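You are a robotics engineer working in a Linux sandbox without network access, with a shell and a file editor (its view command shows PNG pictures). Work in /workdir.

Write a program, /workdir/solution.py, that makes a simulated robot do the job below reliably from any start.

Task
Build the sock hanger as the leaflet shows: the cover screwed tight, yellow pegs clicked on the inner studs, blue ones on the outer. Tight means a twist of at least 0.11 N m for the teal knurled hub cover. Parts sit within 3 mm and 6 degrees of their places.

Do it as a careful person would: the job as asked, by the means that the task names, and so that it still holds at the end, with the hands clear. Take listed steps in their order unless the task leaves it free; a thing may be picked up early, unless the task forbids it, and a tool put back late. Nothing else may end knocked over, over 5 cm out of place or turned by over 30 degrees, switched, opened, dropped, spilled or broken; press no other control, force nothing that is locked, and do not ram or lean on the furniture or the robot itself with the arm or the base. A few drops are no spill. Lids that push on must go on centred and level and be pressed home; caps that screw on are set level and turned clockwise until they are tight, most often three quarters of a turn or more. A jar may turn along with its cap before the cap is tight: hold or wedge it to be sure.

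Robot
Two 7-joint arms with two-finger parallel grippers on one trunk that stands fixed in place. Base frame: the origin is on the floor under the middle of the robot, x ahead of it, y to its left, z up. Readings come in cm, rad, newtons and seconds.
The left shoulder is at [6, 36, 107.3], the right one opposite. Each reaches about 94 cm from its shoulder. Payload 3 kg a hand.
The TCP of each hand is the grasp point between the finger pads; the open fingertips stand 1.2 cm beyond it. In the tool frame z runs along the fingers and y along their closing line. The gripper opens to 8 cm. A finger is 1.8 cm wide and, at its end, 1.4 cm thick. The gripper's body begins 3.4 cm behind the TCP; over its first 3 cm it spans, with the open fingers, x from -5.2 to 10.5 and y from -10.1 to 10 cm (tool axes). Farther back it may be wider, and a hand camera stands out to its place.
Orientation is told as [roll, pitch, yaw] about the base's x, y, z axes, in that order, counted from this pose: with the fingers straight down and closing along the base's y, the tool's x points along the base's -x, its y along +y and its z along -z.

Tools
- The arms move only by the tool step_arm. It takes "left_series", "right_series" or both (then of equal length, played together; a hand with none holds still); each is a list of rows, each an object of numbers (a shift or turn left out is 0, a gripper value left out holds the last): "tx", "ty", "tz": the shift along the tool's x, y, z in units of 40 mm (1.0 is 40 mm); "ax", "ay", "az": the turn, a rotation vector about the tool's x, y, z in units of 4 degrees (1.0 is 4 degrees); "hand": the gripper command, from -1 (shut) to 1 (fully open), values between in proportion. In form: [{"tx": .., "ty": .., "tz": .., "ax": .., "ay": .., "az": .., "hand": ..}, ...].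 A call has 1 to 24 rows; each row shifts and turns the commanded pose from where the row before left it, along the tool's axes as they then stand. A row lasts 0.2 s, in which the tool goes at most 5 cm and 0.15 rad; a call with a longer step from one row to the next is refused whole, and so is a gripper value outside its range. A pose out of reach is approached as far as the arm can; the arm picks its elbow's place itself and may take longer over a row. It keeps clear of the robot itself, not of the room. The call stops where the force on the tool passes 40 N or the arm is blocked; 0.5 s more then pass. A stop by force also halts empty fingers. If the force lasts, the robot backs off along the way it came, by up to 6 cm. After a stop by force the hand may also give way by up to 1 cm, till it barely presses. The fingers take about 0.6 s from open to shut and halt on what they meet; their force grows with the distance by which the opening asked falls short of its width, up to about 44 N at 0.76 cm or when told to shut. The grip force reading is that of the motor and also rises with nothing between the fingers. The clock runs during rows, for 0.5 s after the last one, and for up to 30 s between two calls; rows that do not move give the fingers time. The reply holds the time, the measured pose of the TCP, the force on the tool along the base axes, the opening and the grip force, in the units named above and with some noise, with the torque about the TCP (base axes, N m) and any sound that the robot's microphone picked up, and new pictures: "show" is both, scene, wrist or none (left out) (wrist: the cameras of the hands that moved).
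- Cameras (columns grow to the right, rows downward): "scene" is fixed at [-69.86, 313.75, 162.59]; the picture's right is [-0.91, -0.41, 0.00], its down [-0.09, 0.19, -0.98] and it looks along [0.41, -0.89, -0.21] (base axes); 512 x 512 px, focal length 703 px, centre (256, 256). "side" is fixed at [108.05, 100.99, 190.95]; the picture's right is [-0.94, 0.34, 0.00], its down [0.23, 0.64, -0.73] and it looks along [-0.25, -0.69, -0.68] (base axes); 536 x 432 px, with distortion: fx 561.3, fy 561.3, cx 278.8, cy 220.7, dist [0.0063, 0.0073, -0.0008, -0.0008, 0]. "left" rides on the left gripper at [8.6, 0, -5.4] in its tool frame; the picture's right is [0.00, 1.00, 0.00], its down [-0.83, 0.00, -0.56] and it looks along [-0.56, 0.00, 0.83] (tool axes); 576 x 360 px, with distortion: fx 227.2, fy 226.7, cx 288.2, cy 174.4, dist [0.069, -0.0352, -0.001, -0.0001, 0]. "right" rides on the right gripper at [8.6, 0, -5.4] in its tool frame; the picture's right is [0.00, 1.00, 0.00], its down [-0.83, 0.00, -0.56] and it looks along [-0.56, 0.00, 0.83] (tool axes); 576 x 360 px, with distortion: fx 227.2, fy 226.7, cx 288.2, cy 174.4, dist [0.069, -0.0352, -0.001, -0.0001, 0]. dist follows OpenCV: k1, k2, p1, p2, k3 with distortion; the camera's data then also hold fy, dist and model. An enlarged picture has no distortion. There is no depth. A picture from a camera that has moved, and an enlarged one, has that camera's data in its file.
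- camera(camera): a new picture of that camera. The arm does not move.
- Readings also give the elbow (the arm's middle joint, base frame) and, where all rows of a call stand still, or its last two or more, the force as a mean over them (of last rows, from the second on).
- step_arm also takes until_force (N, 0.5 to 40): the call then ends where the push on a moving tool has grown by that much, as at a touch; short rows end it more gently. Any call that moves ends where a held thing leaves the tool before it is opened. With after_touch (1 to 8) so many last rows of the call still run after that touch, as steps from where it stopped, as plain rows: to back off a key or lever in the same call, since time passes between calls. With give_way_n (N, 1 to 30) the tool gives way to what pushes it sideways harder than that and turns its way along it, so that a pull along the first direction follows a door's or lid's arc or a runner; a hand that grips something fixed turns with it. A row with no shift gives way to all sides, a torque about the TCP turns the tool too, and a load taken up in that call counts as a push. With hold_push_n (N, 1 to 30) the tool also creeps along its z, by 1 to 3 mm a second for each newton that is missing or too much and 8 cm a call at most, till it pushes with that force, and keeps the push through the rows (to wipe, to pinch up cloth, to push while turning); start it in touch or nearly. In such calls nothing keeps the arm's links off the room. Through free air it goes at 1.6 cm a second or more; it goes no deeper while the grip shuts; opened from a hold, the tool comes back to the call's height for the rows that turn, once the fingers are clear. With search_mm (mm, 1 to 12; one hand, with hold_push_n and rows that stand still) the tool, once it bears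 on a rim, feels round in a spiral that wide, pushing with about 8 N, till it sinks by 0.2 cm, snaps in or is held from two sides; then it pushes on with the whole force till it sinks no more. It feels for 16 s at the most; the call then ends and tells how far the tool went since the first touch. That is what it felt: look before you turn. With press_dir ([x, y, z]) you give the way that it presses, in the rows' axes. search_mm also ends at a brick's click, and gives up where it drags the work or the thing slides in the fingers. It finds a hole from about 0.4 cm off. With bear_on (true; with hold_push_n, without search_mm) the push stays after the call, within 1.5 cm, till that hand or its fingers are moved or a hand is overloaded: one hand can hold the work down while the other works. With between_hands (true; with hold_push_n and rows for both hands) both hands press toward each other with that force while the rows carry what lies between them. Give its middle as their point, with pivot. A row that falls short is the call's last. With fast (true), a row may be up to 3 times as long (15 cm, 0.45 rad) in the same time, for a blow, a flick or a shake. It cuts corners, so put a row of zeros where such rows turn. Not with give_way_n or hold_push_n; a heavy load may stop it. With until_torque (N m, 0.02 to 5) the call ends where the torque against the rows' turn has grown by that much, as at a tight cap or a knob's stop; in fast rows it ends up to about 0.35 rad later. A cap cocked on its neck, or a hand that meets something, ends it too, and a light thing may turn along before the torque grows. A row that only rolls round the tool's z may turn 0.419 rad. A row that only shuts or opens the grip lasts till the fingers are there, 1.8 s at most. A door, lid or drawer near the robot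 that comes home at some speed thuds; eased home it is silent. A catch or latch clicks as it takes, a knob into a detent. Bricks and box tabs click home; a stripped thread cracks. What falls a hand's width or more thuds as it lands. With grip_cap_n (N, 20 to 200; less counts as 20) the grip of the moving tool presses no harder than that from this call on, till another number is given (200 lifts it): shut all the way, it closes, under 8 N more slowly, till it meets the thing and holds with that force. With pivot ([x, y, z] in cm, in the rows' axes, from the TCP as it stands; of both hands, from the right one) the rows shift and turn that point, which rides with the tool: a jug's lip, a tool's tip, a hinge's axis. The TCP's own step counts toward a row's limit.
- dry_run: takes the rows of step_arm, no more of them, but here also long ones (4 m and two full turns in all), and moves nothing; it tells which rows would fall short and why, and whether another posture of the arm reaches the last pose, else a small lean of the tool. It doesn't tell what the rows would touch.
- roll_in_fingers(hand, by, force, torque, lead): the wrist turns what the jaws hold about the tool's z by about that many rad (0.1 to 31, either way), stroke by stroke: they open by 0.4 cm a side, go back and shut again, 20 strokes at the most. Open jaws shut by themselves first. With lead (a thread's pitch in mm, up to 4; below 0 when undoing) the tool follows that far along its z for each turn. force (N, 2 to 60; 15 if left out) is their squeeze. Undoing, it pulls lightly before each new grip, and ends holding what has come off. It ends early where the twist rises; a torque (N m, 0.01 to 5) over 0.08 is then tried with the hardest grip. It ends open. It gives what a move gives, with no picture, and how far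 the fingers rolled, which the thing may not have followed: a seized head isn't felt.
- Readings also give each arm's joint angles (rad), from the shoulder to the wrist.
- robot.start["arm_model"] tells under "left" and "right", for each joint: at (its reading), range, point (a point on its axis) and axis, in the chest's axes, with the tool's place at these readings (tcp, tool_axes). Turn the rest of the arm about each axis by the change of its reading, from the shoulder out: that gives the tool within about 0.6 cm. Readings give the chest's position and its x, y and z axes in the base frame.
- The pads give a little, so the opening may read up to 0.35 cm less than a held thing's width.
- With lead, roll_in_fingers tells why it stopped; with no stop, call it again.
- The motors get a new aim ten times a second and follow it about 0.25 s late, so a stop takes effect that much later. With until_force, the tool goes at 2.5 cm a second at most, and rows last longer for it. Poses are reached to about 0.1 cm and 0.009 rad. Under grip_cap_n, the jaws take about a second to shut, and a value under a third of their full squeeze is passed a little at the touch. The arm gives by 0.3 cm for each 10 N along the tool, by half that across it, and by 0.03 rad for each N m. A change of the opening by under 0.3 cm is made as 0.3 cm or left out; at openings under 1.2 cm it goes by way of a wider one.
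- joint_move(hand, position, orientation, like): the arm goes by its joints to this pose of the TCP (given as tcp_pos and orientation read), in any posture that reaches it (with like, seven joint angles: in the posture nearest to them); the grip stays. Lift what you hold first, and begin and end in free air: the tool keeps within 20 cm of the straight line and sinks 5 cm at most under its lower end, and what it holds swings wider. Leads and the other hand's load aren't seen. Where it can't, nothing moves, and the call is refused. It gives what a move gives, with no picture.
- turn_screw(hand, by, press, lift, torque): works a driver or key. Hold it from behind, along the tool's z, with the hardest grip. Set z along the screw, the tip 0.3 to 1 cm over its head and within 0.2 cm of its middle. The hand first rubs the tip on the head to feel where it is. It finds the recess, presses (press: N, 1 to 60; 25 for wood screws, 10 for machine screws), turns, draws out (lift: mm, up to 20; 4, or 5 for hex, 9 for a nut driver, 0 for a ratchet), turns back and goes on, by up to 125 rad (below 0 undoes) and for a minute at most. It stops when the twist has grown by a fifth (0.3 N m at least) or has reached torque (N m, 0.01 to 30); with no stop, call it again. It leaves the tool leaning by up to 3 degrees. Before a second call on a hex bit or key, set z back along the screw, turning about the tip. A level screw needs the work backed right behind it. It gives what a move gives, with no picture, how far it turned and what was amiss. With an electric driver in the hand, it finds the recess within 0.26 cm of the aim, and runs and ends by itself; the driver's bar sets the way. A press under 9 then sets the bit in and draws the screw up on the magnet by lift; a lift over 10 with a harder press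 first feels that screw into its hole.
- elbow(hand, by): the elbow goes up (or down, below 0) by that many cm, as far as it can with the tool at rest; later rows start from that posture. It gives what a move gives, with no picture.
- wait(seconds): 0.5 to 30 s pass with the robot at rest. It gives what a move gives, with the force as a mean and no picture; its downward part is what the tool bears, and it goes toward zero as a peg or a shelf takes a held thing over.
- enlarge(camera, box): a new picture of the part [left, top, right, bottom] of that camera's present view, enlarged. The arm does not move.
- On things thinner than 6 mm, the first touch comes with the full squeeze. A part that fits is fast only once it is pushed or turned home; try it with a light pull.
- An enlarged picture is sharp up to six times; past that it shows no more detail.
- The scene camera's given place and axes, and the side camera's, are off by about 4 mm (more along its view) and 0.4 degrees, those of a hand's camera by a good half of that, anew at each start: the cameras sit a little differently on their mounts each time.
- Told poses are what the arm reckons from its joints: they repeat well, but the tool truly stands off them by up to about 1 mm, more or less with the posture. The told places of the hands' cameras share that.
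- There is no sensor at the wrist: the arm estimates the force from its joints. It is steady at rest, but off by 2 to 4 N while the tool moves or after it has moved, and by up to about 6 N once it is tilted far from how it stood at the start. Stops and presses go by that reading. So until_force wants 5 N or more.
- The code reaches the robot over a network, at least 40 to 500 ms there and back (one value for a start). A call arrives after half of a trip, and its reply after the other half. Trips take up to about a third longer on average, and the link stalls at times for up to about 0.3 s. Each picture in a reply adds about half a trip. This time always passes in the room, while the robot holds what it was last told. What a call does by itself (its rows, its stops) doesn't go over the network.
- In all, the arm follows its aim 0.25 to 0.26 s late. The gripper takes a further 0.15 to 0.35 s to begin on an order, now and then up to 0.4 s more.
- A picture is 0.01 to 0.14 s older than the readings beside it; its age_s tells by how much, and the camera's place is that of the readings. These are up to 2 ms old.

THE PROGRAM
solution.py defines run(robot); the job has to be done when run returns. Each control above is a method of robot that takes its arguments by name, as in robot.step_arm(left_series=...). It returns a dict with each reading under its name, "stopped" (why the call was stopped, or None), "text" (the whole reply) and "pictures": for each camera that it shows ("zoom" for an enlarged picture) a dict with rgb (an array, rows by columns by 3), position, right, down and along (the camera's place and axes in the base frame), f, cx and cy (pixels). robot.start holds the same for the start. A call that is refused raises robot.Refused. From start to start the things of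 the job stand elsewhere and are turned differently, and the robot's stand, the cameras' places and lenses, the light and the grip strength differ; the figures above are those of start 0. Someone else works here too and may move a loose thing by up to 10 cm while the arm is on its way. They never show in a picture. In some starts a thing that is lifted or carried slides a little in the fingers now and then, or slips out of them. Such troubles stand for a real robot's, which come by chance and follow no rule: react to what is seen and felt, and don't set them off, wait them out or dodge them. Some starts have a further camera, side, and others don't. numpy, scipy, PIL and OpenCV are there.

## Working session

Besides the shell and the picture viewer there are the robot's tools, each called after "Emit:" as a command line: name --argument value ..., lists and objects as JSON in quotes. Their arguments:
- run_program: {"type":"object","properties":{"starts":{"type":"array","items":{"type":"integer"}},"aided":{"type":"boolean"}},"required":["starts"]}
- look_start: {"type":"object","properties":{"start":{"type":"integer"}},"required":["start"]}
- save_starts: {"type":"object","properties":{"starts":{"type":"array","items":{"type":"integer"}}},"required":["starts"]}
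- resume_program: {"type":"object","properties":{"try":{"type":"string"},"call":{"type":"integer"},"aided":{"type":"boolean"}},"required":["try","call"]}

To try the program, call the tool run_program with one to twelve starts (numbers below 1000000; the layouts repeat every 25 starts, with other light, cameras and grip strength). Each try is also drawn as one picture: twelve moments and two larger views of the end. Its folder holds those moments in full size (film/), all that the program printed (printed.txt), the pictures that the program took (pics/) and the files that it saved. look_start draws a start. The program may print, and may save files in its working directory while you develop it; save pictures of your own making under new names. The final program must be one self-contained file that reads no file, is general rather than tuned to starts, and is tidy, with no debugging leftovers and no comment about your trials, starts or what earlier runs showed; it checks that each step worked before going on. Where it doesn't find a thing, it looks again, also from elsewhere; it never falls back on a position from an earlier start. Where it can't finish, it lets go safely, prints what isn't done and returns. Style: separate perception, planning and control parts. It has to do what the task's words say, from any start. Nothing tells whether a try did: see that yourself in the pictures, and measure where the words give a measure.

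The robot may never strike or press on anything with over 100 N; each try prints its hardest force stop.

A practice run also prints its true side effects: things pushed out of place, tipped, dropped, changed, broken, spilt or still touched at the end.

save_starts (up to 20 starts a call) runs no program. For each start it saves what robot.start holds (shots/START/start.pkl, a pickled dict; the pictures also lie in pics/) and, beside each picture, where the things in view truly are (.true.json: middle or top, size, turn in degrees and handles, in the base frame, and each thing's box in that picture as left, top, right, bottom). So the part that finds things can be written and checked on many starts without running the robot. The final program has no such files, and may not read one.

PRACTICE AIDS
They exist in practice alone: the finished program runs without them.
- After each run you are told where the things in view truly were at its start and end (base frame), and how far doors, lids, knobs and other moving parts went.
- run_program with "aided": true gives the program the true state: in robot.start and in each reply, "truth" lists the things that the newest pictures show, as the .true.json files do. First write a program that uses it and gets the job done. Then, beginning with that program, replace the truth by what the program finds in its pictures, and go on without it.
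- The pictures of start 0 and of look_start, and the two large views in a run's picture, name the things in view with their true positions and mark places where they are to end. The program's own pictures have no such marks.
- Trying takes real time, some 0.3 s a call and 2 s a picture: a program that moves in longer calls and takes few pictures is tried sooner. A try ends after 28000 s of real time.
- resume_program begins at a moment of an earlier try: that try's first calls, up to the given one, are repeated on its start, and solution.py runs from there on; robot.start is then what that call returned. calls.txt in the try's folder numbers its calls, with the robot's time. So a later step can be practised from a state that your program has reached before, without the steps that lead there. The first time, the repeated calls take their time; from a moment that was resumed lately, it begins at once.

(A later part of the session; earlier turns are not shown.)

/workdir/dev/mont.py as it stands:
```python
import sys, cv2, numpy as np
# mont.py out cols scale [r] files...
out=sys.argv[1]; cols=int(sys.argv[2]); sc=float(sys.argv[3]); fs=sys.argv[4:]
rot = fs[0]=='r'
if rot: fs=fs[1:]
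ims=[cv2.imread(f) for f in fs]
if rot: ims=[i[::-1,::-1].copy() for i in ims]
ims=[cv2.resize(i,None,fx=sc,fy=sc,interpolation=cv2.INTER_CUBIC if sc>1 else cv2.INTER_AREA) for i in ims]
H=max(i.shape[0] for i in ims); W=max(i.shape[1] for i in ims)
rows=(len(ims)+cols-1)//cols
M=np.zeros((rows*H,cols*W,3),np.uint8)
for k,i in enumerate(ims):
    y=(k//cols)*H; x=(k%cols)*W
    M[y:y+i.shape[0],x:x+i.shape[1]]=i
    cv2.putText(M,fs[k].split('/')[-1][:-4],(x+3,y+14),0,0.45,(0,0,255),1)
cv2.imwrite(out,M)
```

```bash
cd /workdir; for s in 400 401 402 403 404 405; do echo == $s; grep -E "HANGER|turn_cover|torque grew" runs/023_start$s/log.txt | cut -c1-130 | tail -n +4; grep TRUTH runs/023_start$s/log.txt | tail -1; done; ls dev
```

```text
== 400
> turn_cover 199 t=365.1 3.0595559215387613 12.0 0.7
  HANGER 212 hub [ 67.1    1.87  74.   -35.76] skews [1.6 2.5 2.7 1.5 0.2 0.2] s [0.74 0.78 0.87 0.86 0.86 0.82 0.88]
> turn_cover 234 t=438.3 1.2 24.0 0.24
    240 t=449.7 r24 p=[67.23  1.82 77.37] a=[2.17 0.01] F=[-0.6 -1.1  0.5] Mz=0.07 w=3.1 j=[ 0.4  0.9  0.1  1.4 -0.2  0.8 -1.5] st
  HANGER 245 hub [ 67.48   2.13  74.   -35.25] skews [ 1.4 -0.1  0.2  0.8  0.6  0.1] s [0.73 0.81 0.84 0.81 0.82 0.82 0.89]
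> turn_cover 245 t=None 0.35 24.0 0.24
    251 t=465.1 r7 p=[67.52  2.01 77.44] a=[2.82 0.01] F=[-0.3  0.2  3.5] Mz=0.04 w=3.04 j=[ 0.4  1.   0.2  1.4 -0.3  0.8 -2.1] st
  HANGER 256 hub [ 67.76   2.33  74.   -33.01] skews [ 1.  -0.3  0.   0.6  0.2 -0.2] s [0.73 0.75 0.84 0.82 0.82 0.84 0.9 ]
  TRUTH 480 hub [64.4, -0.7, 75.3] 128.0 arms 0:+0.0 60:+0.0 121:+1.0 180:+0.0 241:+1.0 301:+1.0
== 401
> turn_cover 244 t=425.5 3.0595559215387613 12.0 0.7
  HANGER 257 hub [ 67.57   9.21  73.99 -32.58] skews [0.9 3.4 4.  3.8 3.3 0.7] s [0.64 0.81 0.77 0.81 0.9  0.79 0.85]
> turn_cover 287 t=509.6 1.2 24.0 0.24
    295 t=525.9 r24 p=[67.66  9.43 77.44] a=[2.81 0.01] F=[ 0.6 -3.5  0.1] Mz=0.0 w=3.04 j=[ 0.5  1.1  0.2  1.1 -0.3  0.9 -2.1] st
  HANGER 300 hub [ 67.89   9.49  73.99 -32.6 ] skews [-0.4 -0.7  1.1  1.4  0.4 -0.2] s [0.64 0.88 0.75 0.81 0.86 0.82 0.91]
> turn_cover 300 t=None 0.35 24.0 0.24
  HANGER 312 hub [ 68.12   9.62  73.99 -32.83] skews [-0.9 -0.4  2.3  2.6  0.8 -0.7] s [0.56 0.83 0.73 0.82 0.86 0.8  0.9 ]
> turn_cover 312 t=None 1.2 24.0 0.24
    318 t=556.5 r24 p=[68.14  9.6  77.17] a=[2.68 0.  ] F=[-1.4 -3.1 -0.5] Mz=-0.13 w=3.11 j=[ 0.5  1.1  0.2  1.1 -0.3  0.9 -1.9] 
  HANGER 323 hub [ 68.41   9.77  73.99 -31.19] skews [-0.6 -0.   2.5  2.7  0.9 -0.5] s [0.65 0.85 0.84 0.83 0.84 0.83 0.85]
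> turn_cover 323 t=None 0.35 24.0 0.24
    329 t=569.4 r7 p=[68.42  9.82 77.41] a=[2.9  0.01] F=[ 0.2 -1.3  0.2] Mz=-0.11 w=3.04 j=[ 0.5  1.2  0.3  1.  -0.3  1.  -2.1] s
  HANGER 334 hub [ 68.69   9.95  73.99 -30.57] skews [-0.8 -0.3  2.3  2.4  0.6 -0.8] s [0.55 0.84 0.78 0.8  0.86 0.8  0.84]
> turn_cover 334 t=None -0.6 24.0 0.7
  HANGER 345 hub [ 68.81  10.06  73.99 -29.29] skews [-0.9 -0.   2.8  2.7  0.6 -1.1] s [0.58 0.8  0.77 0.81 0.81 0.83 0.9 ]
> turn_cover 372 t=646.0 1.2 24.0 0.24
    381 t=665.5 r24 p=[68.88 10.05 77.37] a=[2.38 0.01] F=[-1.2 -2.3  1.9] Mz=-0.15 w=3.08 j=[ 0.4  1.2  0.5  1.  -0.5  1.  -1.6] 
  HANGER 386 hub [ 69.14  10.14  73.99 -27.85] skews [-0.2  0.6  0.3  0.2  0.5  0.4] s [0.56 0.82 0.82 0.82 0.85 0.85 0.94]
> turn_cover 386 t=None 0.35 24.0 0.24
    393 t=680.6 r7 p=[69.3  10.16 77.29] a=[2.79 0.01] F=[-0.7 -3.4  0. ] Mz=-0.11 w=3.04 j=[ 0.4  1.2  0.5  0.9 -0.5  1.  -2. ] s
  HANGER 398 hub [ 69.59  10.4   73.99 -29.12] skews [-0.4  0.4  0.1 -0.   0.4  0.2] s [0.56 0.87 0.83 0.78 0.86 0.87 0.93]
  TRUTH 643 hub [65.9, 13.1, 75.3] 51.0 arms 0:+0.0 60:+0.0 120:+0.0 180:+0.0 240:+0.0 299:-1.0
== 402
> turn_cover 201 t=381.4 3.0595559215387613 12.0 0.7
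  HANGER 214 hub [ 67.73   2.04  74.05 -37.23] skews [1.4 3.7 4.4 3.8 2.2 0.4] s [0.56 0.81 0.79 0.79 0.8  0.75 0.84]
> turn_cover 245 t=477.5 1.2 24.0 0.24
    253 t=498.6 r24 p=[67.69  2.3  77.49] a=[ 2.04 -0.  ] F=[1.1 0.4 2.7] Mz=-0.1 w=3.08 j=[ 0.5  0.9  0.1  1.4 -0.1  0.8 -1.4] st
  HANGER 258 hub [ 68.02   2.36  74.05 -38.2 ] skews [0.9 0.3 0.2 1.1 0.1 0.1] s [0.51 0.82 0.84 0.76 0.82 0.77 0.86]
> turn_cover 258 t=None 0.35 24.0 0.24
    264 t=514.0 r7 p=[68.17  2.39 77.49] a=[2.82 0.01] F=[2.  2.4 0.8] Mz=0.09 w=3.06 j=[ 0.4  1.   0.2  1.4 -0.2  0.8 -2.1] stopp
  HANGER 269 hub [ 68.39   2.57  74.05 -39.14] skews [0.9 0.2 0.1 1.1 0.2 0.1] s [0.55 0.79 0.79 0.79 0.86 0.81 0.86]
  TRUTH 805 hub [72.7, 4.5, 75.3] -69.0 arms 0:+0.0 60:+0.0 121:+1.0 180:+0.0 240:+0.0 301:+1.0
== 403
> turn_cover 283 t=626.4 3.0595559215387613 12.0 0.7
  HANGER 296 hub [ 69.39   7.32  74.04 -30.99] skews [-1.4  1.3  3.9  3.5  1.7 -0.5] s [0.62 0.79 0.77 0.78 0.78 0.8  0.89]
> turn_cover 332 t=740.5 1.2 24.0 0.24
    341 t=762.5 r24 p=[69.53  7.3  77.37] a=[ 2.28 -0.01] F=[-0.2 -0.5 -1.7] Mz=-0.04 w=3.07 j=[ 0.5  1.1  0.1  1.1 -0.1  0.9 -1.6
  HANGER 346 hub [ 69.75   7.53  74.04 -29.67] skews [-0.1  0.1  0.  -0.8 -0.2 -0.6] s [0.61 0.78 0.75 0.79 0.86 0.8  0.82]
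> turn_cover 346 t=None 0.35 24.0 0.24
    352 t=781.2 r7 p=[69.9   7.51 77.11] a=[2.79 0.01] F=[-1.5 -1.7  0.1] Mz=-0.01 w=3.13 j=[ 0.5  1.1  0.2  1.1 -0.3  1.  -2.1] s
  HANGER 357 hub [ 70.09   7.73  74.04 -29.21] skews [-0.2  0.1 -0.2 -0.7 -0.3 -0.7] s [0.52 0.73 0.76 0.8  0.81 0.77 0.86]
  TRUTH 578 hub [66.7, 10.8, 75.3] 50.0 arms 1:+1.0 60:+0.0 121:+1.0 183:+3.0 240:+0.0 300:+0.0
== 404
> turn_cover 174 t=290.9 3.0595559215387613 12.0 0.7
  HANGER 187 hub [ 66.93   1.7   73.95 -36.09] skews [2.8 2.7 2.9 1.6 1.7 1.7] s [0.69 0.84 0.86 0.8  0.86 0.86 0.88]
> turn_cover 225 t=388.8 1.2 24.0 0.24
    231 t=400.9 r24 p=[67.01  1.85 77.42] a=[ 2.17 -0.  ] F=[-2.4 -0.4  3.2] Mz=0.12 w=3.08 j=[ 0.4  0.9  0.2  1.4 -0.2  0.8 -1.5]
  HANGER 236 hub [ 67.27   1.98  73.95 -34.77] skews [ 2.4 -0.3  0.2  0.8  0.4 -0.4] s [0.68 0.83 0.82 0.8  0.83 0.82 0.93]
> turn_cover 236 t=None 0.35 24.0 0.24
    243 t=415.2 r7 p=[67.32  1.99 77.3 ] a=[2.82 0.01] F=[-1.7  0.   1.2] Mz=0.23 w=3.04 j=[ 0.3  1.   0.3  1.4 -0.4  0.8 -2.1] st
  HANGER 248 hub [ 67.56   2.09  73.95 -33.72] skews [ 2.4 -0.2  0.2  0.9  0.4 -0.4] s [0.69 0.86 0.85 0.82 0.83 0.78 0.91]
> turn_cover 248 t=None -0.6 24.0 0.7
  HANGER 259 hub [ 67.67   2.12  73.95 -32.09] skews [ 2.3 -0.2  0.4  0.8  0.  -0.8] s [0.67 0.84 0.76 0.79 0.82 0.86 0.89]
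> turn_cover 259 t=None 1.2 24.0 0.24
    265 t=446.9 r24 p=[67.69  2.21 77.42] a=[2.27 0.  ] F=[-1.4 -0.7  1. ] Mz=0.29 w=3.1 j=[ 0.4  1.   0.2  1.4 -0.3  0.8 -1.6] st
  HANGER 270 hub [ 68.02   2.32  73.95 -30.79] skews [ 2.5 -0.   0.5  0.7 -0.1 -0.8] s [0.69 0.8  0.8  0.83 0.85 0.79 0.93]
> turn_cover 270 t=None 0.35 24.0 0.24
    276 t=460.2 r7 p=[68.    2.39 77.37] a=[2.83 0.  ] F=[-0.6  0.5  1. ] Mz=0.14 w=3.02 j=[ 0.3  1.   0.3  1.4 -0.4  0.8 -2.1] st
  HANGER 281 hub [ 68.31   2.48  73.95 -30.36] skews [ 2.4 -0.1  0.5  0.8  0.  -0.8] s [0.64 0.89 0.84 0.87 0.84 0.82 0.92]
> turn_cover 281 t=None -0.6 24.0 0.7
  HANGER 292 hub [ 68.39   2.54  73.95 -26.2 ] skews [ 2.3 -0.1  0.5  0.7 -0.2 -0.9] s [0.65 0.86 0.84 0.78 0.82 0.83 0.89]
> turn_cover 298 t=494.0 1.2 24.0 0.24
    304 t=504.3 r24 p=[68.45  2.62 77.45] a=[2.34 0.  ] F=[ 0.4 -0.2  1.2] Mz=0.14 w=3.08 j=[ 0.4  1.   0.2  1.3 -0.3  0.8 -1.6] s
  HANGER 309 hub [ 68.7    2.74  73.95 -25.13] skews [ 2.5  0.2  1.   1.3  0.3 -0.2] s [0.67 0.88 0.83 0.84 0.84 0.86 0.89]
> turn_cover 309 t=None 0.35 24.0 0.24
    315 t=517.5 r7 p=[68.74  2.87 77.48] a=[2.81 0.02] F=[-0.1  0.1  0. ] Mz=0.1 w=3.02 j=[ 0.3  1.   0.3  1.3 -0.4  0.9 -2.1] sto
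  HANGER 320 hub [ 69.05   2.96  73.95 -25.44] skews [ 2.4  0.1  0.8  1.1  0.1 -0.4] s [0.65 0.83 0.82 0.85 0.8  0.81 0.9 ]
  TRUTH 626 hub [73.5, 1.1, 75.3] -114.0 arms 59:-1.0 122:+2.0 179:-1.0 239:-1.0 300:+0.0 359:-1.0
== 405
> turn_cover 195 t=368.8 3.0595559215387613 12.0 0.7
  HANGER 208 hub [ 68.28   4.83  74.15 -36.84] skews [2.  4.1 4.  3.1 1.2 0.2] s [0.65 0.73 0.75 0.81 0.79 0.78 0.76]
> turn_cover 238 t=460.5 1.2 24.0 0.24
    246 t=482.2 r24 p=[68.34  4.85 77.47] a=[2.19 0.  ] F=[-2.   0.3  2.7] Mz=0.02 w=3.09 j=[ 0.5  1.   0.1  1.3 -0.1  0.9 -1.6] s
  HANGER 251 hub [ 68.62   5.06  74.15 -36.02] skews [ 3.1  1.7  1.6 -0.8  0.6  1.5] s [0.58 0.75 0.76 0.8  0.85 0.82 0.75]
> turn_cover 251 t=None 0.35 24.0 0.24
    257 t=497.7 r7 p=[68.69  5.19 77.41] a=[2.77 0.01] F=[-1.4  0.6  1.3] Mz=0.15 w=3.04 j=[ 0.4  1.   0.2  1.2 -0.2  0.9 -2.1] st
  HANGER 262 hub [ 68.94   5.29  74.15 -36.17] skews [ 3.1  1.6  1.6 -0.7  0.8  1.6] s [0.54 0.8  0.77 0.81 0.82 0.82 0.8 ]
> turn_cover 262 t=None -0.6 24.0 0.7
  HANGER 273 hub [ 69.     5.27  74.15 -36.14] skews [ 3.1  1.9  2.  -0.5  0.7  1.4] s [0.61 0.77 0.72 0.74 0.8  0.78 0.77]
> turn_cover 295 t=561.9 1.2 24.0 0.24
    303 t=582.3 r24 p=[69.09  5.16 77.3 ] a=[ 2.25 -0.  ] F=[-0.9  0.4 -0.1] Mz=0.11 w=3.12 j=[ 0.3  1.1  0.5  1.2 -0.5  0.9 -1.4]
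  HANGER 308 hub [ 69.29   5.46  74.15 -35.97] skews [ 3.2  0.5  0.8 -0.2  1.1  0.2] s [0.6  0.8  0.82 0.8  0.84 0.82 0.83]
> turn_cover 308 t=None 0.35 24.0 0.24
    314 t=597.8 r7 p=[69.44  5.45 77.5 ] a=[2.78 0.01] F=[-1.3  0.7  2.2] Mz=0.24 w=3.04 j=[ 0.3  1.1  0.5  1.2 -0.6  1.  -2. ] st
  HANGER 319 hub [ 69.61   5.66  74.15 -35.1 ] skews [ 3.2  0.4  0.8 -0.2  1.1  0.1] s [0.58 0.79 0.76 0.8  0.81 0.82 0.82]
> turn_cover 319 t=None -0.6 24.0 0.7
  HANGER 330 hub [ 69.72   5.78  74.15 -33.41] skews [ 3.1  0.2  0.6 -0.5  0.9  0.1] s [0.61 0.76 0.73 0.77 0.84 0.82 0.79]
> turn_cover 336 t=631.6 1.2 24.0 0.24
    342 t=642.8 r24 p=[69.75  5.8  77.45] a=[ 2.32 -0.  ] F=[-0.9  0.5  0.1] Mz=0.07 w=3.11 j=[ 0.3  1.1  0.4  1.1 -0.4  0.9 -1.6]
  HANGER 347 hub [ 70.05   5.96  74.15 -31.66] skews [ 3.2  0.5  0.9 -0.1  0.6  0.1] s [0.59 0.77 0.8  0.78 0.83 0.8  0.8 ]
> turn_cover 347 t=None 0.35 24.0 0.24
    353 t=658.7 r7 p=[70.21  6.06 77.54] a=[2.75 0.01] F=[-1.8  0.2  1.7] Mz=0.13 w=3.04 j=[ 0.3  1.1  0.4  1.1 -0.4  0.9 -2. ] st
  HANGER 358 hub [ 70.44   6.32  74.15 -33.55] skews [ 3.1  0.3  0.8 -0.1  0.7  0.1] s [0.54 0.74 0.78 0.81 0.78 0.82 0.81]
  TRUTH 664 hub [66.6, 8.8, 75.3] 56.0 arms 0:+0.0 60:+0.0 123:+3.0 180:+0.0 240:+0.0 299:-1.0
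base.py
dbg.py
e1.py
e10.py
e11.py
e12.py
e2.py
e3.py
e4.py
e5.py
e6.py
e7.py
e8.py
e9.py
fitpeg.py
geo.py
ik.py
lib.py
mk.sh
mont.py
picof.py
sk1.py
slip.py
sum.py
t1.py
t10.py
t11.py
t12.py
t13.py
t2.py
t3.py
t4.py
t5.py
t6.py
t7.py
t8.py
t9.py
```

```bash
cd /workdir; for s in 406 407 408 409 410 411 412 413 414 415; do echo == $s; grep -E "HANGER" runs/024_start$s/log.txt | cut -c1-100 | tail -1; grep TRUTH runs/024_start$s/log.txt | tail -1; done; echo; grep -E "TRUTH|!!|^> " runs/023_start403/log.txt | awk '/TRUTH/{k=$0; sub(/.*arms/,"",k); gsub(/[0-9]+:/,"",k); if(k!=p)print; p=k; next} {l=$0; if ($0 ~ /!!|carry|fit_peg/) print l}' | tail -50
```

```text
== 406
  HANGER 335 hub [ 68.34   2.22  74.12 -97.36] skews [ 0.9 -0.6 -0.3  4.6  1.4 -0.7] s [0.54 0.87 0.
  TRUTH 817 hub [68.0, 13.5, 75.3] 1.0 arms 2:+2.0 59:-1.0 120:+0.0 184:+4.0 242:+2.0 299:-1.0
== 407
  HANGER 412 hub [ 67.55   3.18  74.09 -51.72] skews [1.1 0.4 1.  1.  1.2 0.1] s [0.74 0.82 0.83 0.7
  TRUTH 692 hub [68.0, 7.1, 75.3] -9.0 arms 1:+1.0 60:+0.0 120:+0.0 180:+0.0 241:+1.0 300:+0.0
== 408
  HANGER 312 hub [ 70.59   6.29  74.06 -45.71] skews [ 0.4 -0.4  0.6  0.5  0.5 -1. ] s [0.59 0.79 0.
  TRUTH 1255 hub [71.8, 1.7, 75.3] 1.0 arms 0:+0.0 59:-1.0 120:+0.0 180:+0.0 240:+0.0 299:-1.0
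== 409
  HANGER 316 hub [ 68.9    3.52  74.22 -87.03] skews [0.3 0.7 0.1 0.8 0.7 0.7] s [0.58 0.82 0.76 0.7
  TRUTH 725 hub [68.7, -0.9, 75.3] -176.0 arms 0:+0.0 60:+0.0 119:-1.0 180:+0.0 240:+0.0 300:+0.0
== 410
  HANGER 395 hub [ 70.08   5.72  73.93 161.31] skews [ 0.1 -0.2  0.3  3.8  3.9 -1.4] s [0.75 0.79 0.
  TRUTH 760 hub [73.7, 9.5, 75.3] -47.0 arms 0:+0.0 61:+1.0 119:-1.0 180:+0.0 241:+1.0 297:-3.0
== 411
  HANGER 237 hub [ 67.46   2.54  74.21 -45.95] skews [-0.3 -0.3  0.8  0.9  0.9  0.5] s [0.6  0.77 0.
  TRUTH 607 hub [63.8, -0.6, 75.3] 129.0 arms 1:+1.0 59:-1.0 120:+0.0 180:+0.0 241:+1.0 300:+0.0
== 412
  HANGER 405 hub [ 68.17   9.94  74.02 -66.22] skews [-0.5 -0.2 -0.2 -0.2  0.2 -0.4] s [0.64 0.88 0.
  TRUTH 788 hub [67.5, 14.5, 75.3] 3.0 arms 60:+0.0 119:-1.0 179:-1.0 240:+0.0 299:-1.0 359:-1.0
== 413
  HANGER 491 hub [ 67.9    2.43  74.06 -87.46] skews [3.9 4.2 3.1 1.4 1.9 3.6] s [0.63 0.86 0.85 0.8
  TRUTH 916 hub [63.5, 3.8, 75.3] 73.0 arms 2:+2.0 63:+3.0 121:+1.0 180:+0.0 240:+0.0 304:+4.0
== 414
  HANGER 380 hub [  68.18    2.78   73.99 -101.52] skews [ 0.8 -0.4 -0.3  4.5  3.   1.2] s [0.54 0.8
  TRUTH 840 hub [64.2, 10.3, 75.3] 60.0 arms 1:+1.0 59:-1.0 120:+0.0 183:+3.0 242:+2.0 299:-1.0
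== 415
  HANGER 537 hub [  70.32    7.87   74.07 -134.95] skews [-3.4 -4.  -4.3 -4.  -3.2 -2.7] s [0.57 0.8
  TRUTH 1396 hub [66.8, 11.1, 75.3] 49.0 arms 58:-2.0 117:-3.0 177:-3.0 238:-2.0 299:-1.0 359:-1.0

  TRUTH 127 hub [73.5, 7.0, 75.3] -90.0 arms 0:+0.0 60:+0.0 300:+0.0
!! 132 277.4 Looking the table over again: the arm part is not in the jaws.
  TRUTH 137 hub [73.5, 7.0, 75.3] -90.0 arms 0:+0.0 60:+0.0 99:-21.0 300:+0.0
!! 157 339.1 Looking the table over again: the arm part is not in the jaws.
  TRUTH 162 hub [73.5, 7.0, 75.3] -90.0 arms 0:+0.0 60:+0.0 120:+0.0 300:+0.0
!! 191 None Looking the table over again: the arm part is not where it was.
  TRUTH 214 hub [73.5, 7.0, 75.3] -90.0 arms 0:+0.0 60:+0.0 120:+0.0 180:+0.0 300:+0.0
  TRUTH 222 hub [73.6, 7.0, 75.3] -90.0 arms 0:+0.0 60:+0.0 120:+0.0 180:+0.0 301:+1.0
  TRUTH 238 hub [73.6, 7.0, 75.3] -90.0 arms 0:+0.0 60:+0.0 120:+0.0 180:+0.0 239:-1.0 301:+1.0
  TRUTH 239 hub [73.6, 7.0, 75.3] -90.0 arms 0:+0.0 60:+0.0 120:+0.0 180:+0.0 240:+0.0 301:+1.0
  TRUTH 246 hub [73.5, 7.0, 75.3] -89.0 arms 59:-1.0 119:-1.0 179:-1.0 240:+0.0 299:-1.0 359:-1.0
  TRUTH 266 hub [73.6, 7.1, 75.3] -90.0 arms 1:+1.0 60:+0.0 119:-1.0 180:+0.0 242:+2.0 301:+1.0
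  TRUTH 276 hub [73.7, 7.2, 75.3] -90.0 arms 1:+1.0 60:+0.0 118:-2.0 180:+0.0 242:+2.0 302:+2.0
  TRUTH 286 hub [73.8, 7.3, 75.3] -90.0 arms 1:+1.0 59:-1.0 118:-2.0 180:+0.0 243:+3.0 303:+3.0
  TRUTH 296 hub [74.0, 7.3, 75.3] -91.0 arms 2:+2.0 60:+0.0 119:-1.0 181:+1.0 244:+4.0 304:+4.0
  TRUTH 306 hub [74.0, 7.2, 75.3] -91.0 arms 2:+2.0 60:+0.0 120:+0.0 181:+1.0 244:+4.0 304:+4.0
  TRUTH 312 hub [74.0, 7.2, 75.3] -91.0 arms 2:+2.0 60:+0.0 120:+0.0 180:+0.0 244:+4.0 304:+4.0
  TRUTH 320 hub [74.0, 7.2, 75.3] -91.0 arms 2:+2.0 60:+0.0 120:+0.0 180:+0.0 240:+0.0 304:+4.0
  TRUTH 328 hub [74.0, 7.2, 75.3] -91.0 arms 2:+2.0 60:+0.0 120:+0.0 180:+0.0 240:+0.0 301:+1.0
  TRUTH 336 hub [74.0, 7.2, 75.3] -91.0 arms 0:+0.0 60:+0.0 120:+0.0 180:+0.0 240:+0.0 301:+1.0
  TRUTH 346 hub [74.3, 7.6, 75.3] -89.0 arms 59:-1.0 119:-1.0 179:-1.0 239:-1.0 298:-2.0 359:-1.0
  TRUTH 357 hub [74.7, 7.8, 75.3] -89.0 arms 0:+0.0 59:-1.0 120:+0.0 180:+0.0 240:+0.0 299:-1.0
> fit_peg 357 t=None yellow
  TRUTH 373 hub [74.7, 7.8, 75.3] -89.0 arms 0:+0.0 60:+0.0 119:-1.0 180:+0.0 239:-1.0 299:-1.0
> fit_peg 373 t=None yellow
  TRUTH 387 hub [74.7, 7.8, 75.3] -89.0 arms 0:+0.0 60:+0.0 119:-1.0 180:+0.0 240:+0.0 299:-1.0
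> fit_peg 387 t=None yellow
> fit_peg 403 t=None yellow
  TRUTH 420 hub [74.7, 7.8, 75.3] -89.0 arms 0:+0.0 60:+0.0 120:+0.0 180:+0.0 240:+0.0 299:-1.0
> fit_peg 420 t=None yellow
  TRUTH 436 hub [74.7, 7.8, 75.3] -89.0 arms 0:+0.0 60:+0.0 120:+0.0 180:+0.0 239:-1.0 299:-1.0
> fit_peg 436 t=None yellow
> carry_hanger 436 t=None 
  TRUTH 448 hub [69.8, 3.1, 75.3] 176.0 arms 0:+0.0 60:+0.0 121:+1.0 180:+0.0 240:+0.0 299:-1.0
> fit_peg 448 t=None yellow
  TRUTH 465 hub [69.8, 3.1, 75.3] 176.0 arms 0:+0.0 60:+0.0 120:+0.0 182:+2.0 240:+0.0 299:-1.0
> fit_peg 465 t=None blue
  TRUTH 479 hub [69.9, 3.1, 75.3] 176.0 arms 1:+1.0 60:+0.0 121:+1.0 182:+2.0 240:+0.0 299:-1.0
> fit_peg 479 t=None blue
> fit_peg 495 t=None blue
  TRUTH 508 hub [69.9, 3.2, 75.3] 176.0 arms 1:+1.0 60:+0.0 120:+0.0 182:+2.0 240:+0.0 299:-1.0
> fit_peg 508 t=None blue
  TRUTH 523 hub [69.9, 3.2, 75.3] 176.0 arms 0:+0.0 60:+0.0 120:+0.0 182:+2.0 240:+0.0 299:-1.0
> fit_peg 523 t=None blue
> carry_hanger 523 t=None 
  TRUTH 534 hub [66.7, 10.7, 75.3] 50.0 arms 1:+1.0 60:+0.0 121:+1.0 182:+2.0 240:+0.0 300:+0.0
> fit_peg 534 t=None blue
  TRUTH 553 hub [66.7, 10.8, 75.3] 50.0 arms 1:+1.0 60:+0.0 121:+1.0 183:+3.0 240:+0.0 300:+0.0
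> fit_peg 553 t=None blue
!! 579 1208.2 The sock hanger is built.
```

```bash
cd /workdir; grep -vE "^    [0-9]+ t=|TRUTH" runs/024_start408/log.txt | awk '/^!! 514/{f=1} f' | cut -c1-260 | head -120
```

```text
!! 514 961.4 Looking the table over again: the blue part is not in the jaws.
> recover 514 t=961.4
> unload 514 t=961.4 right
> set_down 514 t=961.4 right
> take_stock 516 t=963.7
  READ 4 True
  STOCK table 74.1 hub [  68.13    7.73   74.1  -174.23] board [ 81.84 -31.38  74.1   90.17] edge 52.0 backdrop 100.2 filled 13
    loose b[ 87.4 -38.9  90.2] b[ 76.4 -38.9  90.2] b[ 81.8 -33.9  90.2] b[ 76.3 -28.9  90.2] b[ 87.3 -23.9  90.2]
    hunches b[ 75.8 -18.4   0. ]
> examine 527 t=None blue
  SCAN 534 s=0.78 n=591 b[ 75.8 -18.4   0. ] -> b[ 75.8 -18.5 -96.9] low -0.04
> fit_peg 534 t=None blue
> take 534 t=None 
  FIT 536 rest peg s=0.93 n=514 at=[ 76.37 -28.92  74.91  90.77] d=[ 0.03 -0.02  0.01 -0.01 -0.07  0.6 ]
  TOOK blue right spoke 1 grip [0.   0.   4.7  1.57 0.   1.65] tool [-3.13  0.  ] goal [62.06 -5.56 75.5  65.39] up 1.0 cost 0.15
  FIT 541 held peg s=0.88 n=500 at=[62.03 -5.54 77.58 65.43] d=[-0.02  0.04  0.09  0.16  0.21  0.01]
  FIT 541 rest arm s=0.90 n=345 at=[  66.94    4.87   74.09 -115.48] d=[ 0.    0.01 -0.01  0.    0.   -0.87]
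  SEAT 548 blue 1 s=0.90 [-0.   -0.14  0.07  0.9  -0.12  0.06]
> fit_peg 548 t=None blue
> take 548 t=None 
  FIT 550 rest peg s=0.91 n=508 at=[ 75.81 -18.52  74.11 -97.66] d=[-0.03  0.01  0.01  0.04 -0.07 -0.8 ]
  TOOK blue right spoke 0 grip [ 0.    0.    4.7  -1.57  0.    1.65] tool [ 3.01 -0.  ] goal [  53.71    6.36   75.49 -174.75] up 1.0 cost 0.33
  DROP 553 blue row 10 [56.02  3.87 87.52]
!! 554 1036.9 Looking the table over again: the blue part is not in the jaws.
> recover 554 t=1036.9
> unload 554 t=1036.9 right
> set_down 554 t=1036.9 right
> take_stock 556 t=1039.4
  READ 4 True
  STOCK table 74.1 hub [  68.15    7.72   74.1  -174.1 ] board [ 81.81 -31.37  74.1   90.2 ] edge 52.0 backdrop 100.2 filled 14
    loose b[ 87.3 -38.8  90.2] b[ 76.3 -38.9  90.2] b[ 81.8 -33.9  90.2] b[ 87.3 -23.8  90.2]
    hunches b[62.4 -2.5  0. ]
> examine 566 t=None blue
  SCAN 573 s=0.48 n=689 b[62.4 -2.5  0. ] -> b[62.5 -2.9 53. ](z75.9 up[0.12 0.94 0.33]) low 0.14
> fit_peg 573 t=None blue
> take 573 t=None 
  FIT 575 rest peg s=0.92 n=514 at=[ 81.86 -33.91  74.91  90.69] d=[ 0.04 -0.04  0.01 -0.02 -0.03  0.49]
  TOOK blue right spoke 5 grip [0.   0.   4.7  1.57 0.   1.65] tool [-3.14  0.  ] goal [ 59.76  19.66  75.5  124.89] up 1.0 cost 0.25
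  FIT 580 held peg s=0.86 n=501 at=[ 59.44  19.55  77.65 125.26] d=[-0.22 -0.03  0.19 -0.22  1.21 -0.24]
  FIT 580 rest arm s=0.97 n=363 at=[ 66.4   10.28  74.1  124.37] d=[ 0.11  0.08 -0.    0.    0.   -0.52]
  SEAT 589 blue 5 s=0.92 [ 0.04 -0.14  0.03  0.91  0.09  0.07]
> fit_peg 589 t=None blue
> take 589 t=None 
  FIT 591 rest peg s=0.94 n=512 at=[ 76.35 -38.93  74.91  90.49] d=[ 0.01 -0.04  0.01 -0.02 -0.07  0.29]
  TOOK blue right spoke 0 grip [0.   0.   4.7  1.57 0.   1.65] tool [-3.13  0.01] goal [53.66  6.32 75.5   5.74] up 1.0 cost 0.36
  FIT 596 held peg s=0.89 n=517 at=[53.74  6.35 77.84  5.74] d=[ 0.07  0.01 -0.02  0.03 -0.42 -0.05]
  FIT 596 rest arm s=0.89 n=364 at=[  65.08    7.48   74.08 -174.22] d=[-0.02  0.01 -0.02  0.    0.    0.05]
  SEAT 603 blue 0 s=0.93 [-0.   -0.05  0.11 -0.01  0.33  0.4 ]
> fit_peg 603 t=None blue
> take 603 t=None 
  FIT 605 rest peg s=0.90 n=502 at=[ 87.37 -38.85  74.91  89.34] d=[ 0.04  0.01  0.01 -0.16  0.02 -0.86]
  TOOK blue right spoke 2 grip [ 0.    0.    4.7  -1.57 -0.15  1.65] tool [-0.01 -0.15] goal [ 76.73  -4.05  75.48 126.03] up 1.0 cost 2.0
  FIT 610 held peg s=0.89 n=495 at=[ 76.65  -4.02  77.73 126.  ] d=[-0.    0.   -0.06  0.08  0.25 -0.15]
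  FIT 610 rest arm s=0.97 n=377 at=[ 69.91   5.04  74.09 -54.32] d=[-0.09 -0.23  0.01  0.    0.   -0.34]
  SEAT 619 blue 2 s=0.91 [-0.01  0.03  0.09 -0.73  0.08  0.55]
> fit_peg 619 t=None blue
> take 619 t=None 
  NOPLAN
> carry_hanger 619 t=None 
> take 619 t=None 
  COVER 623 s=0.88 [68.07  7.76 75.55] h 1.461
  TOOK hub left spoke None grip [0.   0.   3.6  2.09 0.13 3.08] tool [-0.96  0.13] goal [68.13  7.58 74.09 60.08] up 1.0 cost 0.41
> put_down 625 t=1167.4 left 
  COVER 630 s=0.74 [68.16  7.5  75.51] h 1.423
> fit_peg 630 t=None blue
> take 630 t=None 
  FIT 634 rest peg s=0.93 n=518 at=[ 87.22 -23.86  74.91  90.06] d=[-0.07 -0.02  0.    0.06 -0.08 -0.14]
  TOOK blue right spoke 4 grip [ 0.    0.    4.7  -1.57 -0.15  1.65] tool [ 0.01 -0.15] goal [ 75.57  -5.08  75.49 120.6 ] up 1.0 cost 2.4
  FIT 639 held peg s=0.56 n=471 at=[ 75.95  -4.97  77.51 120.31] d=[-0.28  0.02  0.34 -0.17  1.5   0.04]
  FIT 639 rest arm s=0.92 n=361 at=[ 69.85   4.69  74.09 -59.94] d=[ 0.08 -0.15 -0.    0.    0.   -0.54]
  SEAT 649 blue 4 s=0.90 [ 0.1   0.17  0.   -2.09 -0.93  0.18]
> fit_peg 649 t=None blue
!! 649 None Looking the table over again: no blue part is to be seen.
> recover 649 t=None
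> take_stock 649 t=None
  READ 4 True
  STOCK table 74.1 hub [68.14  7.51 74.1  59.09] board [ 81.8  -31.4   74.1   90.34] edge 52.0 backdrop 100.2 filled 18
    loose 
    hunches b[63.6 18.5  0. ] b[59.2 20.4  0. ]
> examine 659 t=None blue
  SCAN 666 s=0.44 n=645 b[63.6 18.5  0. ] -> b[ 63.   18.5 -76.7](z75.7 up[0.1  0.98 0.19]) low 0.36
> examine 666 t=None blue
  SCAN 673 s=0.35 n=322 b[59.2 20.4  0. ] -> b[ 61.7  18.1 -62.1](z76.3 up[0.35 0.16 0.92]) low -1.02
> fit_peg 673 t=None blue
!! 673 None Looking the table over again: no blue part is to be seen.
> recover 673 t=None
> take_stock 673 t=None
  READ 10 True
  STOCK table 74.1 hub [68.13  7.51 74.1  59.15] board [ 81.8  -31.37  74.1   90.22] edge 52.0 backdrop 100.2 filled 18
    loose 
    hunches b[63.5 18.6  0. ]
> examine 697 t=None blue
  SCAN 704 s=0.34 n=599 b[63.5 18.6  0. ] -> b[ 63.3  18.7 101.1](z76.7 up[ 0.19  0.34 -0.92]) low -0.59
> fit_peg 704 t=None blue
!! 704 None Looking the table over again: no blue part is to be seen.
> recover 704 t=None
> take_stock 704 t=None
  READ 16 True
  STOCK table 74.1 hub [68.13  7.49 74.1  59.09] board [ 81.79 -31.39  74.1   90.21] edge 52.0 backdrop 104.6 filled 18
    loose 
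    hunches b[63.5 18.6  0. ]
> examine 740 t=None blue
  SCAN 747 s=0.84 n=609 b[63.5 18.6  0. ] -> b[ 63.   18.5 -73.6](z76.1 up[0.11 0.88 0.46]) low -0.06
> set_aside 747 t=None blue
> take 747 t=None 
  NOPLAN
> fit_peg 747 t=None blue
> take 747 t=None 
  NOPLAN
> fetch 747 t=None 
> set_aside 747 t=None blue
> take 747 t=None 
  NOPLAN
> make_room 747 t=None blue
> carry_hanger 747 t=None 
> take 747 t=None 
  COVER 752 s=0.66 [68.15  7.53 75.43] h 1.329
  TOOK hub right spoke None grip [0.   0.   3.6  1.05 0.13 3.08] tool [2.07 0.13] goal [76.   -4.   74.1  59.09] up 1.0 cost 1.51
> put_down 754 t=1431.3 right 
  COVER 759 s=0.72 [76.07 -3.98 75.49] h 1.388
```

```bash
cd /workdir; grep -vE "^    [0-9]+ t=|TRUTH" runs/024_start415/log.txt | awk '/^!! 590/{f=1} f' | cut -c1-260 | head -70; ls runs/024_start415 | head -80
```

```text
!! 590 1032.8 Looking the table over again: the yellow part is not in the jaws.
> recover 590 t=1032.8
> unload 590 t=1032.8 right
> set_down 590 t=1032.8 right
> take_stock 592 t=1035.1
  READ 4 True
  STOCK table 74.07 hub [  70.36    7.82   74.07 -135.62] board [ 77.79 -32.7   74.07  77.74] edge 51.8 backdrop 97.80000000000001 filled 10
    loose b[ 81.6 -41.2  77.7] b[ 70.8 -38.9  77.7] y[ 82.6 -36.3  77.7] b[ 77.3 -35.1  77.7] y[ 71.9 -34.   77.7] b[ 72.9 -29.1  77.7] b[ 84.8 -26.5  77.7] b[ 79.4 -25.4  77.7]
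    hunches y[ 82.5 -18.9   0. ]
> examine 602 t=None yellow
  SCAN 609 s=0.33 n=657 y[ 82.5 -18.9   0. ] -> y[ 82.3 -19.2 -13. ](z74.6 up[-0.99 -0.12  0.05]) low -0.7
> fit_peg 609 t=None yellow
> take 609 t=None 
  FIT 611 rest peg s=0.91 n=540 at=[ 71.94 -33.97  74.88  77.82] d=[ 0.05  0.01  0.01  0.08 -0.08  0.08]
  TOOK yellow right spoke 4 grip [0.   0.   4.7  1.57 0.15 1.65] tool [2.93 0.15] goal [ 68.49  16.41  75.47 101.21] up 1.0 cost 2.12
  FIT 616 held peg s=0.91 n=519 at=[ 68.67  16.33  77.5  101.05] d=[ 0.04 -0.01 -0.01 -0.57 -0.55 -0.17]
  FIT 616 rest arm s=0.98 n=441 at=[ 69.6   10.79  74.06 102.12] d=[-0.09 -0.05 -0.01  0.    0.    0.91]
  SEAT 625 yellow 4 s=0.94 [ 0.02 -0.08  0.07  0.15  0.09 -0.51]
> fit_peg 625 t=None yellow
> take 625 t=None 
  NOPLAN
> carry_hanger 625 t=None 
> take 625 t=None 
  COVER 629 s=0.85 [70.51  7.73 75.53] h 1.472
  TOOK hub left spoke None grip [0.   0.   3.6  1.05 0.13 3.08] tool [-1.31  0.13] goal [ 70.42   7.8   74.06 110.29] up 1.0 cost 0.35
> put_down 631 t=1115.8 left 
  COVER 636 s=0.72 [70.31  8.1  75.48] h 1.424
> fit_peg 636 t=None yellow
> take 636 t=None 
  FIT 640 rest peg s=0.89 n=513 at=[ 82.65 -36.32  74.88  77.74] d=[ 0.01 -0.01  0.01  0.11 -0.08 -0.  ]
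  TOOK yellow right spoke 3 grip [0.   0.   4.7  1.57 0.   1.65] tool [2.92 0.01] goal [ 72.98  -0.28  75.46 106.26] up 1.0 cost 0.16
  FIT 645 held peg s=0.88 n=505 at=[ 72.87  -0.35  77.47 105.91] d=[-0.21  0.07  0.17  0.06  1.02  0.1 ]
  FIT 645 rest arm s=0.96 n=495 at=[ 71.21   5.19  74.04 -74.07] d=[-0.2  -0.01 -0.02  0.    0.   -0.33]
  SEAT 653 yellow 3 s=0.91 [ 0.   -0.11  0.08  1.16  0.03  0.53]
> fit_peg 653 t=None yellow
!! 653 None Looking the table over again: no yellow part is to be seen.
> recover 653 t=None
> take_stock 653 t=None
  READ 4 True
  STOCK table 74.07 hub [ 70.18   8.11  74.07 108.71] board [ 77.77 -32.69  74.07  77.82] edge 51.8 backdrop 97.6 filled 12
    loose b[ 81.6 -41.2  77.8] b[ 70.8 -38.9  77.8] b[ 77.2 -35.1  77.8] b[ 72.9 -29.1  77.8] b[ 84.7 -26.5  77.8] b[ 79.4 -25.4  77.8]
    hunches y[ 82.5 -18.8   0. ]
> examine 663 t=None yellow
  SCAN 670 s=0.86 n=759 y[ 82.5 -18.8   0. ] -> y[ 82.4 -19.2 153.6](z74.7 up[-0.01  1.   -0.01]) low -0.06
> set_aside 670 t=None yellow
> take 670 t=None 
  NOPLAN
> fit_peg 670 t=None yellow
> take 670 t=None 
  NOPLAN
> fetch 670 t=None 
> set_aside 670 t=None yellow
> take 670 t=None 
  NOPLAN
> make_room 670 t=None yellow
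!! 670 None Looking the table over again: a part cannot be taken where it lies.
> recover 670 t=None
> take_stock 670 t=None
  READ 10 True
  STOCK table 74.07 hub [ 70.21   8.07  74.07 108.55] board [ 77.78 -32.7   74.07  77.74] edge 51.8 backdrop 97.6 filled 12
    loose b[ 81.6 -41.2  77.7] b[ 70.8 -38.9  77.7] b[ 77.2 -35.1  77.7] b[ 72.9 -29.1  77.7] b[ 84.7 -26.5  77.7] b[ 79.4 -25.4  77.7] y[ 82.4 -19.2 153.6](z74.7 up[-0.01  1.   -0.01])
    hunches 
> set_aside 693 t=None yellow
> take 693 t=None 
  NOPLAN
> fit_peg 693 t=None yellow
> take 693 t=None 
  NOPLAN
> fetch 693 t=None 
> set_aside 693 t=None yellow
bench0230.pkl
bench0253.pkl
bench0279.pkl
bench0670.pkl
bench0693.pkl
bench0729.pkl
bench0764.pkl
bench0799.pkl
bench0834.pkl
bench0869.pkl
bench0904.pkl
bench0939.pkl
bench0975.pkl
bench1010.pkl
bench1045.pkl
bench1080.pkl
bench1115.pkl
bench1150.pkl
bench1185.pkl
bench1220.pkl
bench1255.pkl
bench1291.pkl
bench1326.pkl
bench1361.pkl
calls.txt
film
film.png
log.txt
ov0110_scan0.jpg
ov0110_scan1.jpg
ov0110_scan2.jpg
ov0170_scan0.jpg
ov0170_scan1.jpg
ov0170_scan2.jpg
ov0177_arm.jpg
ov0190_arm.jpg
ov0207_arm.jpg
ov0224_arm.jpg
ov0247_arm.jpg
ov0279_scan0.jpg
ov0279_scan1.jpg
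ov0279_scan2.jpg
ov0281_arm.jpg
ov0311_scan0.jpg
ov0311_scan1.jpg
ov0311_scan2.jpg
ov0318_arm.jpg
ov0330_cover.jpg
ov0335_cover.jpg
ov0335_hub.jpg
ov0377_hanger.jpg
ov0609_scan0.jpg
ov0609_scan1.jpg
ov0609_scan2.jpg
ov0645_peg.jpg
ov0670_scan0.jpg
ov0670_scan1.jpg
ov0670_scan2.jpg
pics
printed.txt
scan0110.pkl
scan0170.pkl
scan0279.pkl
scan0311.pkl
scan0609.pkl
scan0670.pkl
solution.py
survey0010.pkl
survey0039.pkl
survey0072.pkl
survey0103.pkl
survey0163.pkl
survey0272.pkl
survey0304.pkl
survey0602.pkl
survey0663.pkl
survey0693.pkl
survey0729.pkl
survey0764.pkl
survey0799.pkl
```

```bash
cd /workdir; grep -vE "^    [0-9]+ t=|TRUTH" runs/024_start408/log.txt | awk '/^> put_down 754/{f=1} f' | cut -c1-260 | head -50; R=runs/024_start408; python3 dev/mont.py /tmp/m.png 3 0.6 $R/ov0573_scan?.jpg $R/ov0666_scan?.jpg $R/ov0747_scan?.jpg runs/024_start415/ov0609_scan?.jpg
```

```text
> put_down 754 t=1431.3 right 
  COVER 759 s=0.72 [76.07 -3.98 75.49] h 1.388
> examine 759 t=None blue
  SCAN 767 s=0.02 n=618 b[ 63.   18.5 -73.6](z76.1 up[0.11 0.88 0.46]) -> b[ 65.1  21.7 160.7](z79.7 up[-0.87 -0.15  0.48]) low 3.48
> site_hub 767 t=None
> carry_hanger 767 t=None 
> take 767 t=None 
  COVER 772 s=0.75 [76.06 -4.   75.51] h 1.41
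  TOOK hub right spoke None grip [0.   0.   3.6  2.09 0.13 3.08] tool [3.12 0.13] goal [72.  -3.  74.1 60. ] up 1.0 cost 0.13
> put_down 774 t=1474.7 right 
  COVER 779 s=0.75 [72.   -2.98 75.51] h 1.411
> fit_peg 779 t=None blue
!! 779 None Looking the table over again: no blue part is to be seen.
> recover 779 t=None
> take_stock 779 t=None
  READ 16 True
  STOCK table 74.1 hub [71.97 -2.95 74.1  60.23] board [ 81.78 -31.4   74.1   90.13] edge 52.0 backdrop 104.6 filled 18
    loose 
    hunches b[66.8  8.   0. ]
> examine 815 t=None blue
  SCAN 822 s=0.40 n=639 b[66.8  8.   0. ] -> b[  67.8    8.3 -178.2](z77.4 up[-0.66  0.2  -0.72]) low 0.63
> fit_peg 822 t=None blue
!! 822 None Looking the table over again: no blue part is to be seen.
> recover 822 t=None
> take_stock 822 t=None
  READ 16 True
  STOCK table 74.1 hub [71.98 -2.94 74.1  60.1 ] board [ 81.8  -31.38  74.1   90.22] edge 52.0 backdrop None filled 18
    loose 
    hunches b[66.8  8.   0. ]
> examine 859 t=None blue
  SCAN 866 s=0.37 n=569 b[66.8  8.   0. ] -> b[  67.5    8.1 -161.9](z76.5 up[-0.69  0.12 -0.71]) low -0.25
> fit_peg 866 t=None blue
!! 866 None Looking the table over again: no blue part is to be seen.
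> recover 866 t=None
> take_stock 866 t=None
  READ 16 True
  STOCK table 74.1 hub [71.97 -2.96 74.1  60.16] board [ 81.78 -31.37  74.1   90.25] edge 52.0 backdrop 104.2 filled 18
    loose 
    hunches b[66.8  8.   0. ]
> examine 903 t=None blue
  SCAN 910 s=0.34 n=549 b[66.8  8.   0. ] -> b[ 66.7   8.2 -85.2](z75.4 up[ 0.91  0.41 -0.02]) low 0.1
> fit_peg 910 t=None blue
!! 910 None Looking the table over again: no blue part is to be seen.
> recover 910 t=None
> take_stock 910 t=None
  READ 16 True
  STOCK table 74.1 hub [71.97 -2.95 74.1  60.04] board [ 81.78 -31.4   74.1   90.21] edge 52.0 backdrop 104.4 filled 18
    loose 
    hunches b[66.8  8.   0. ]
> examine 947 t=None blue
```

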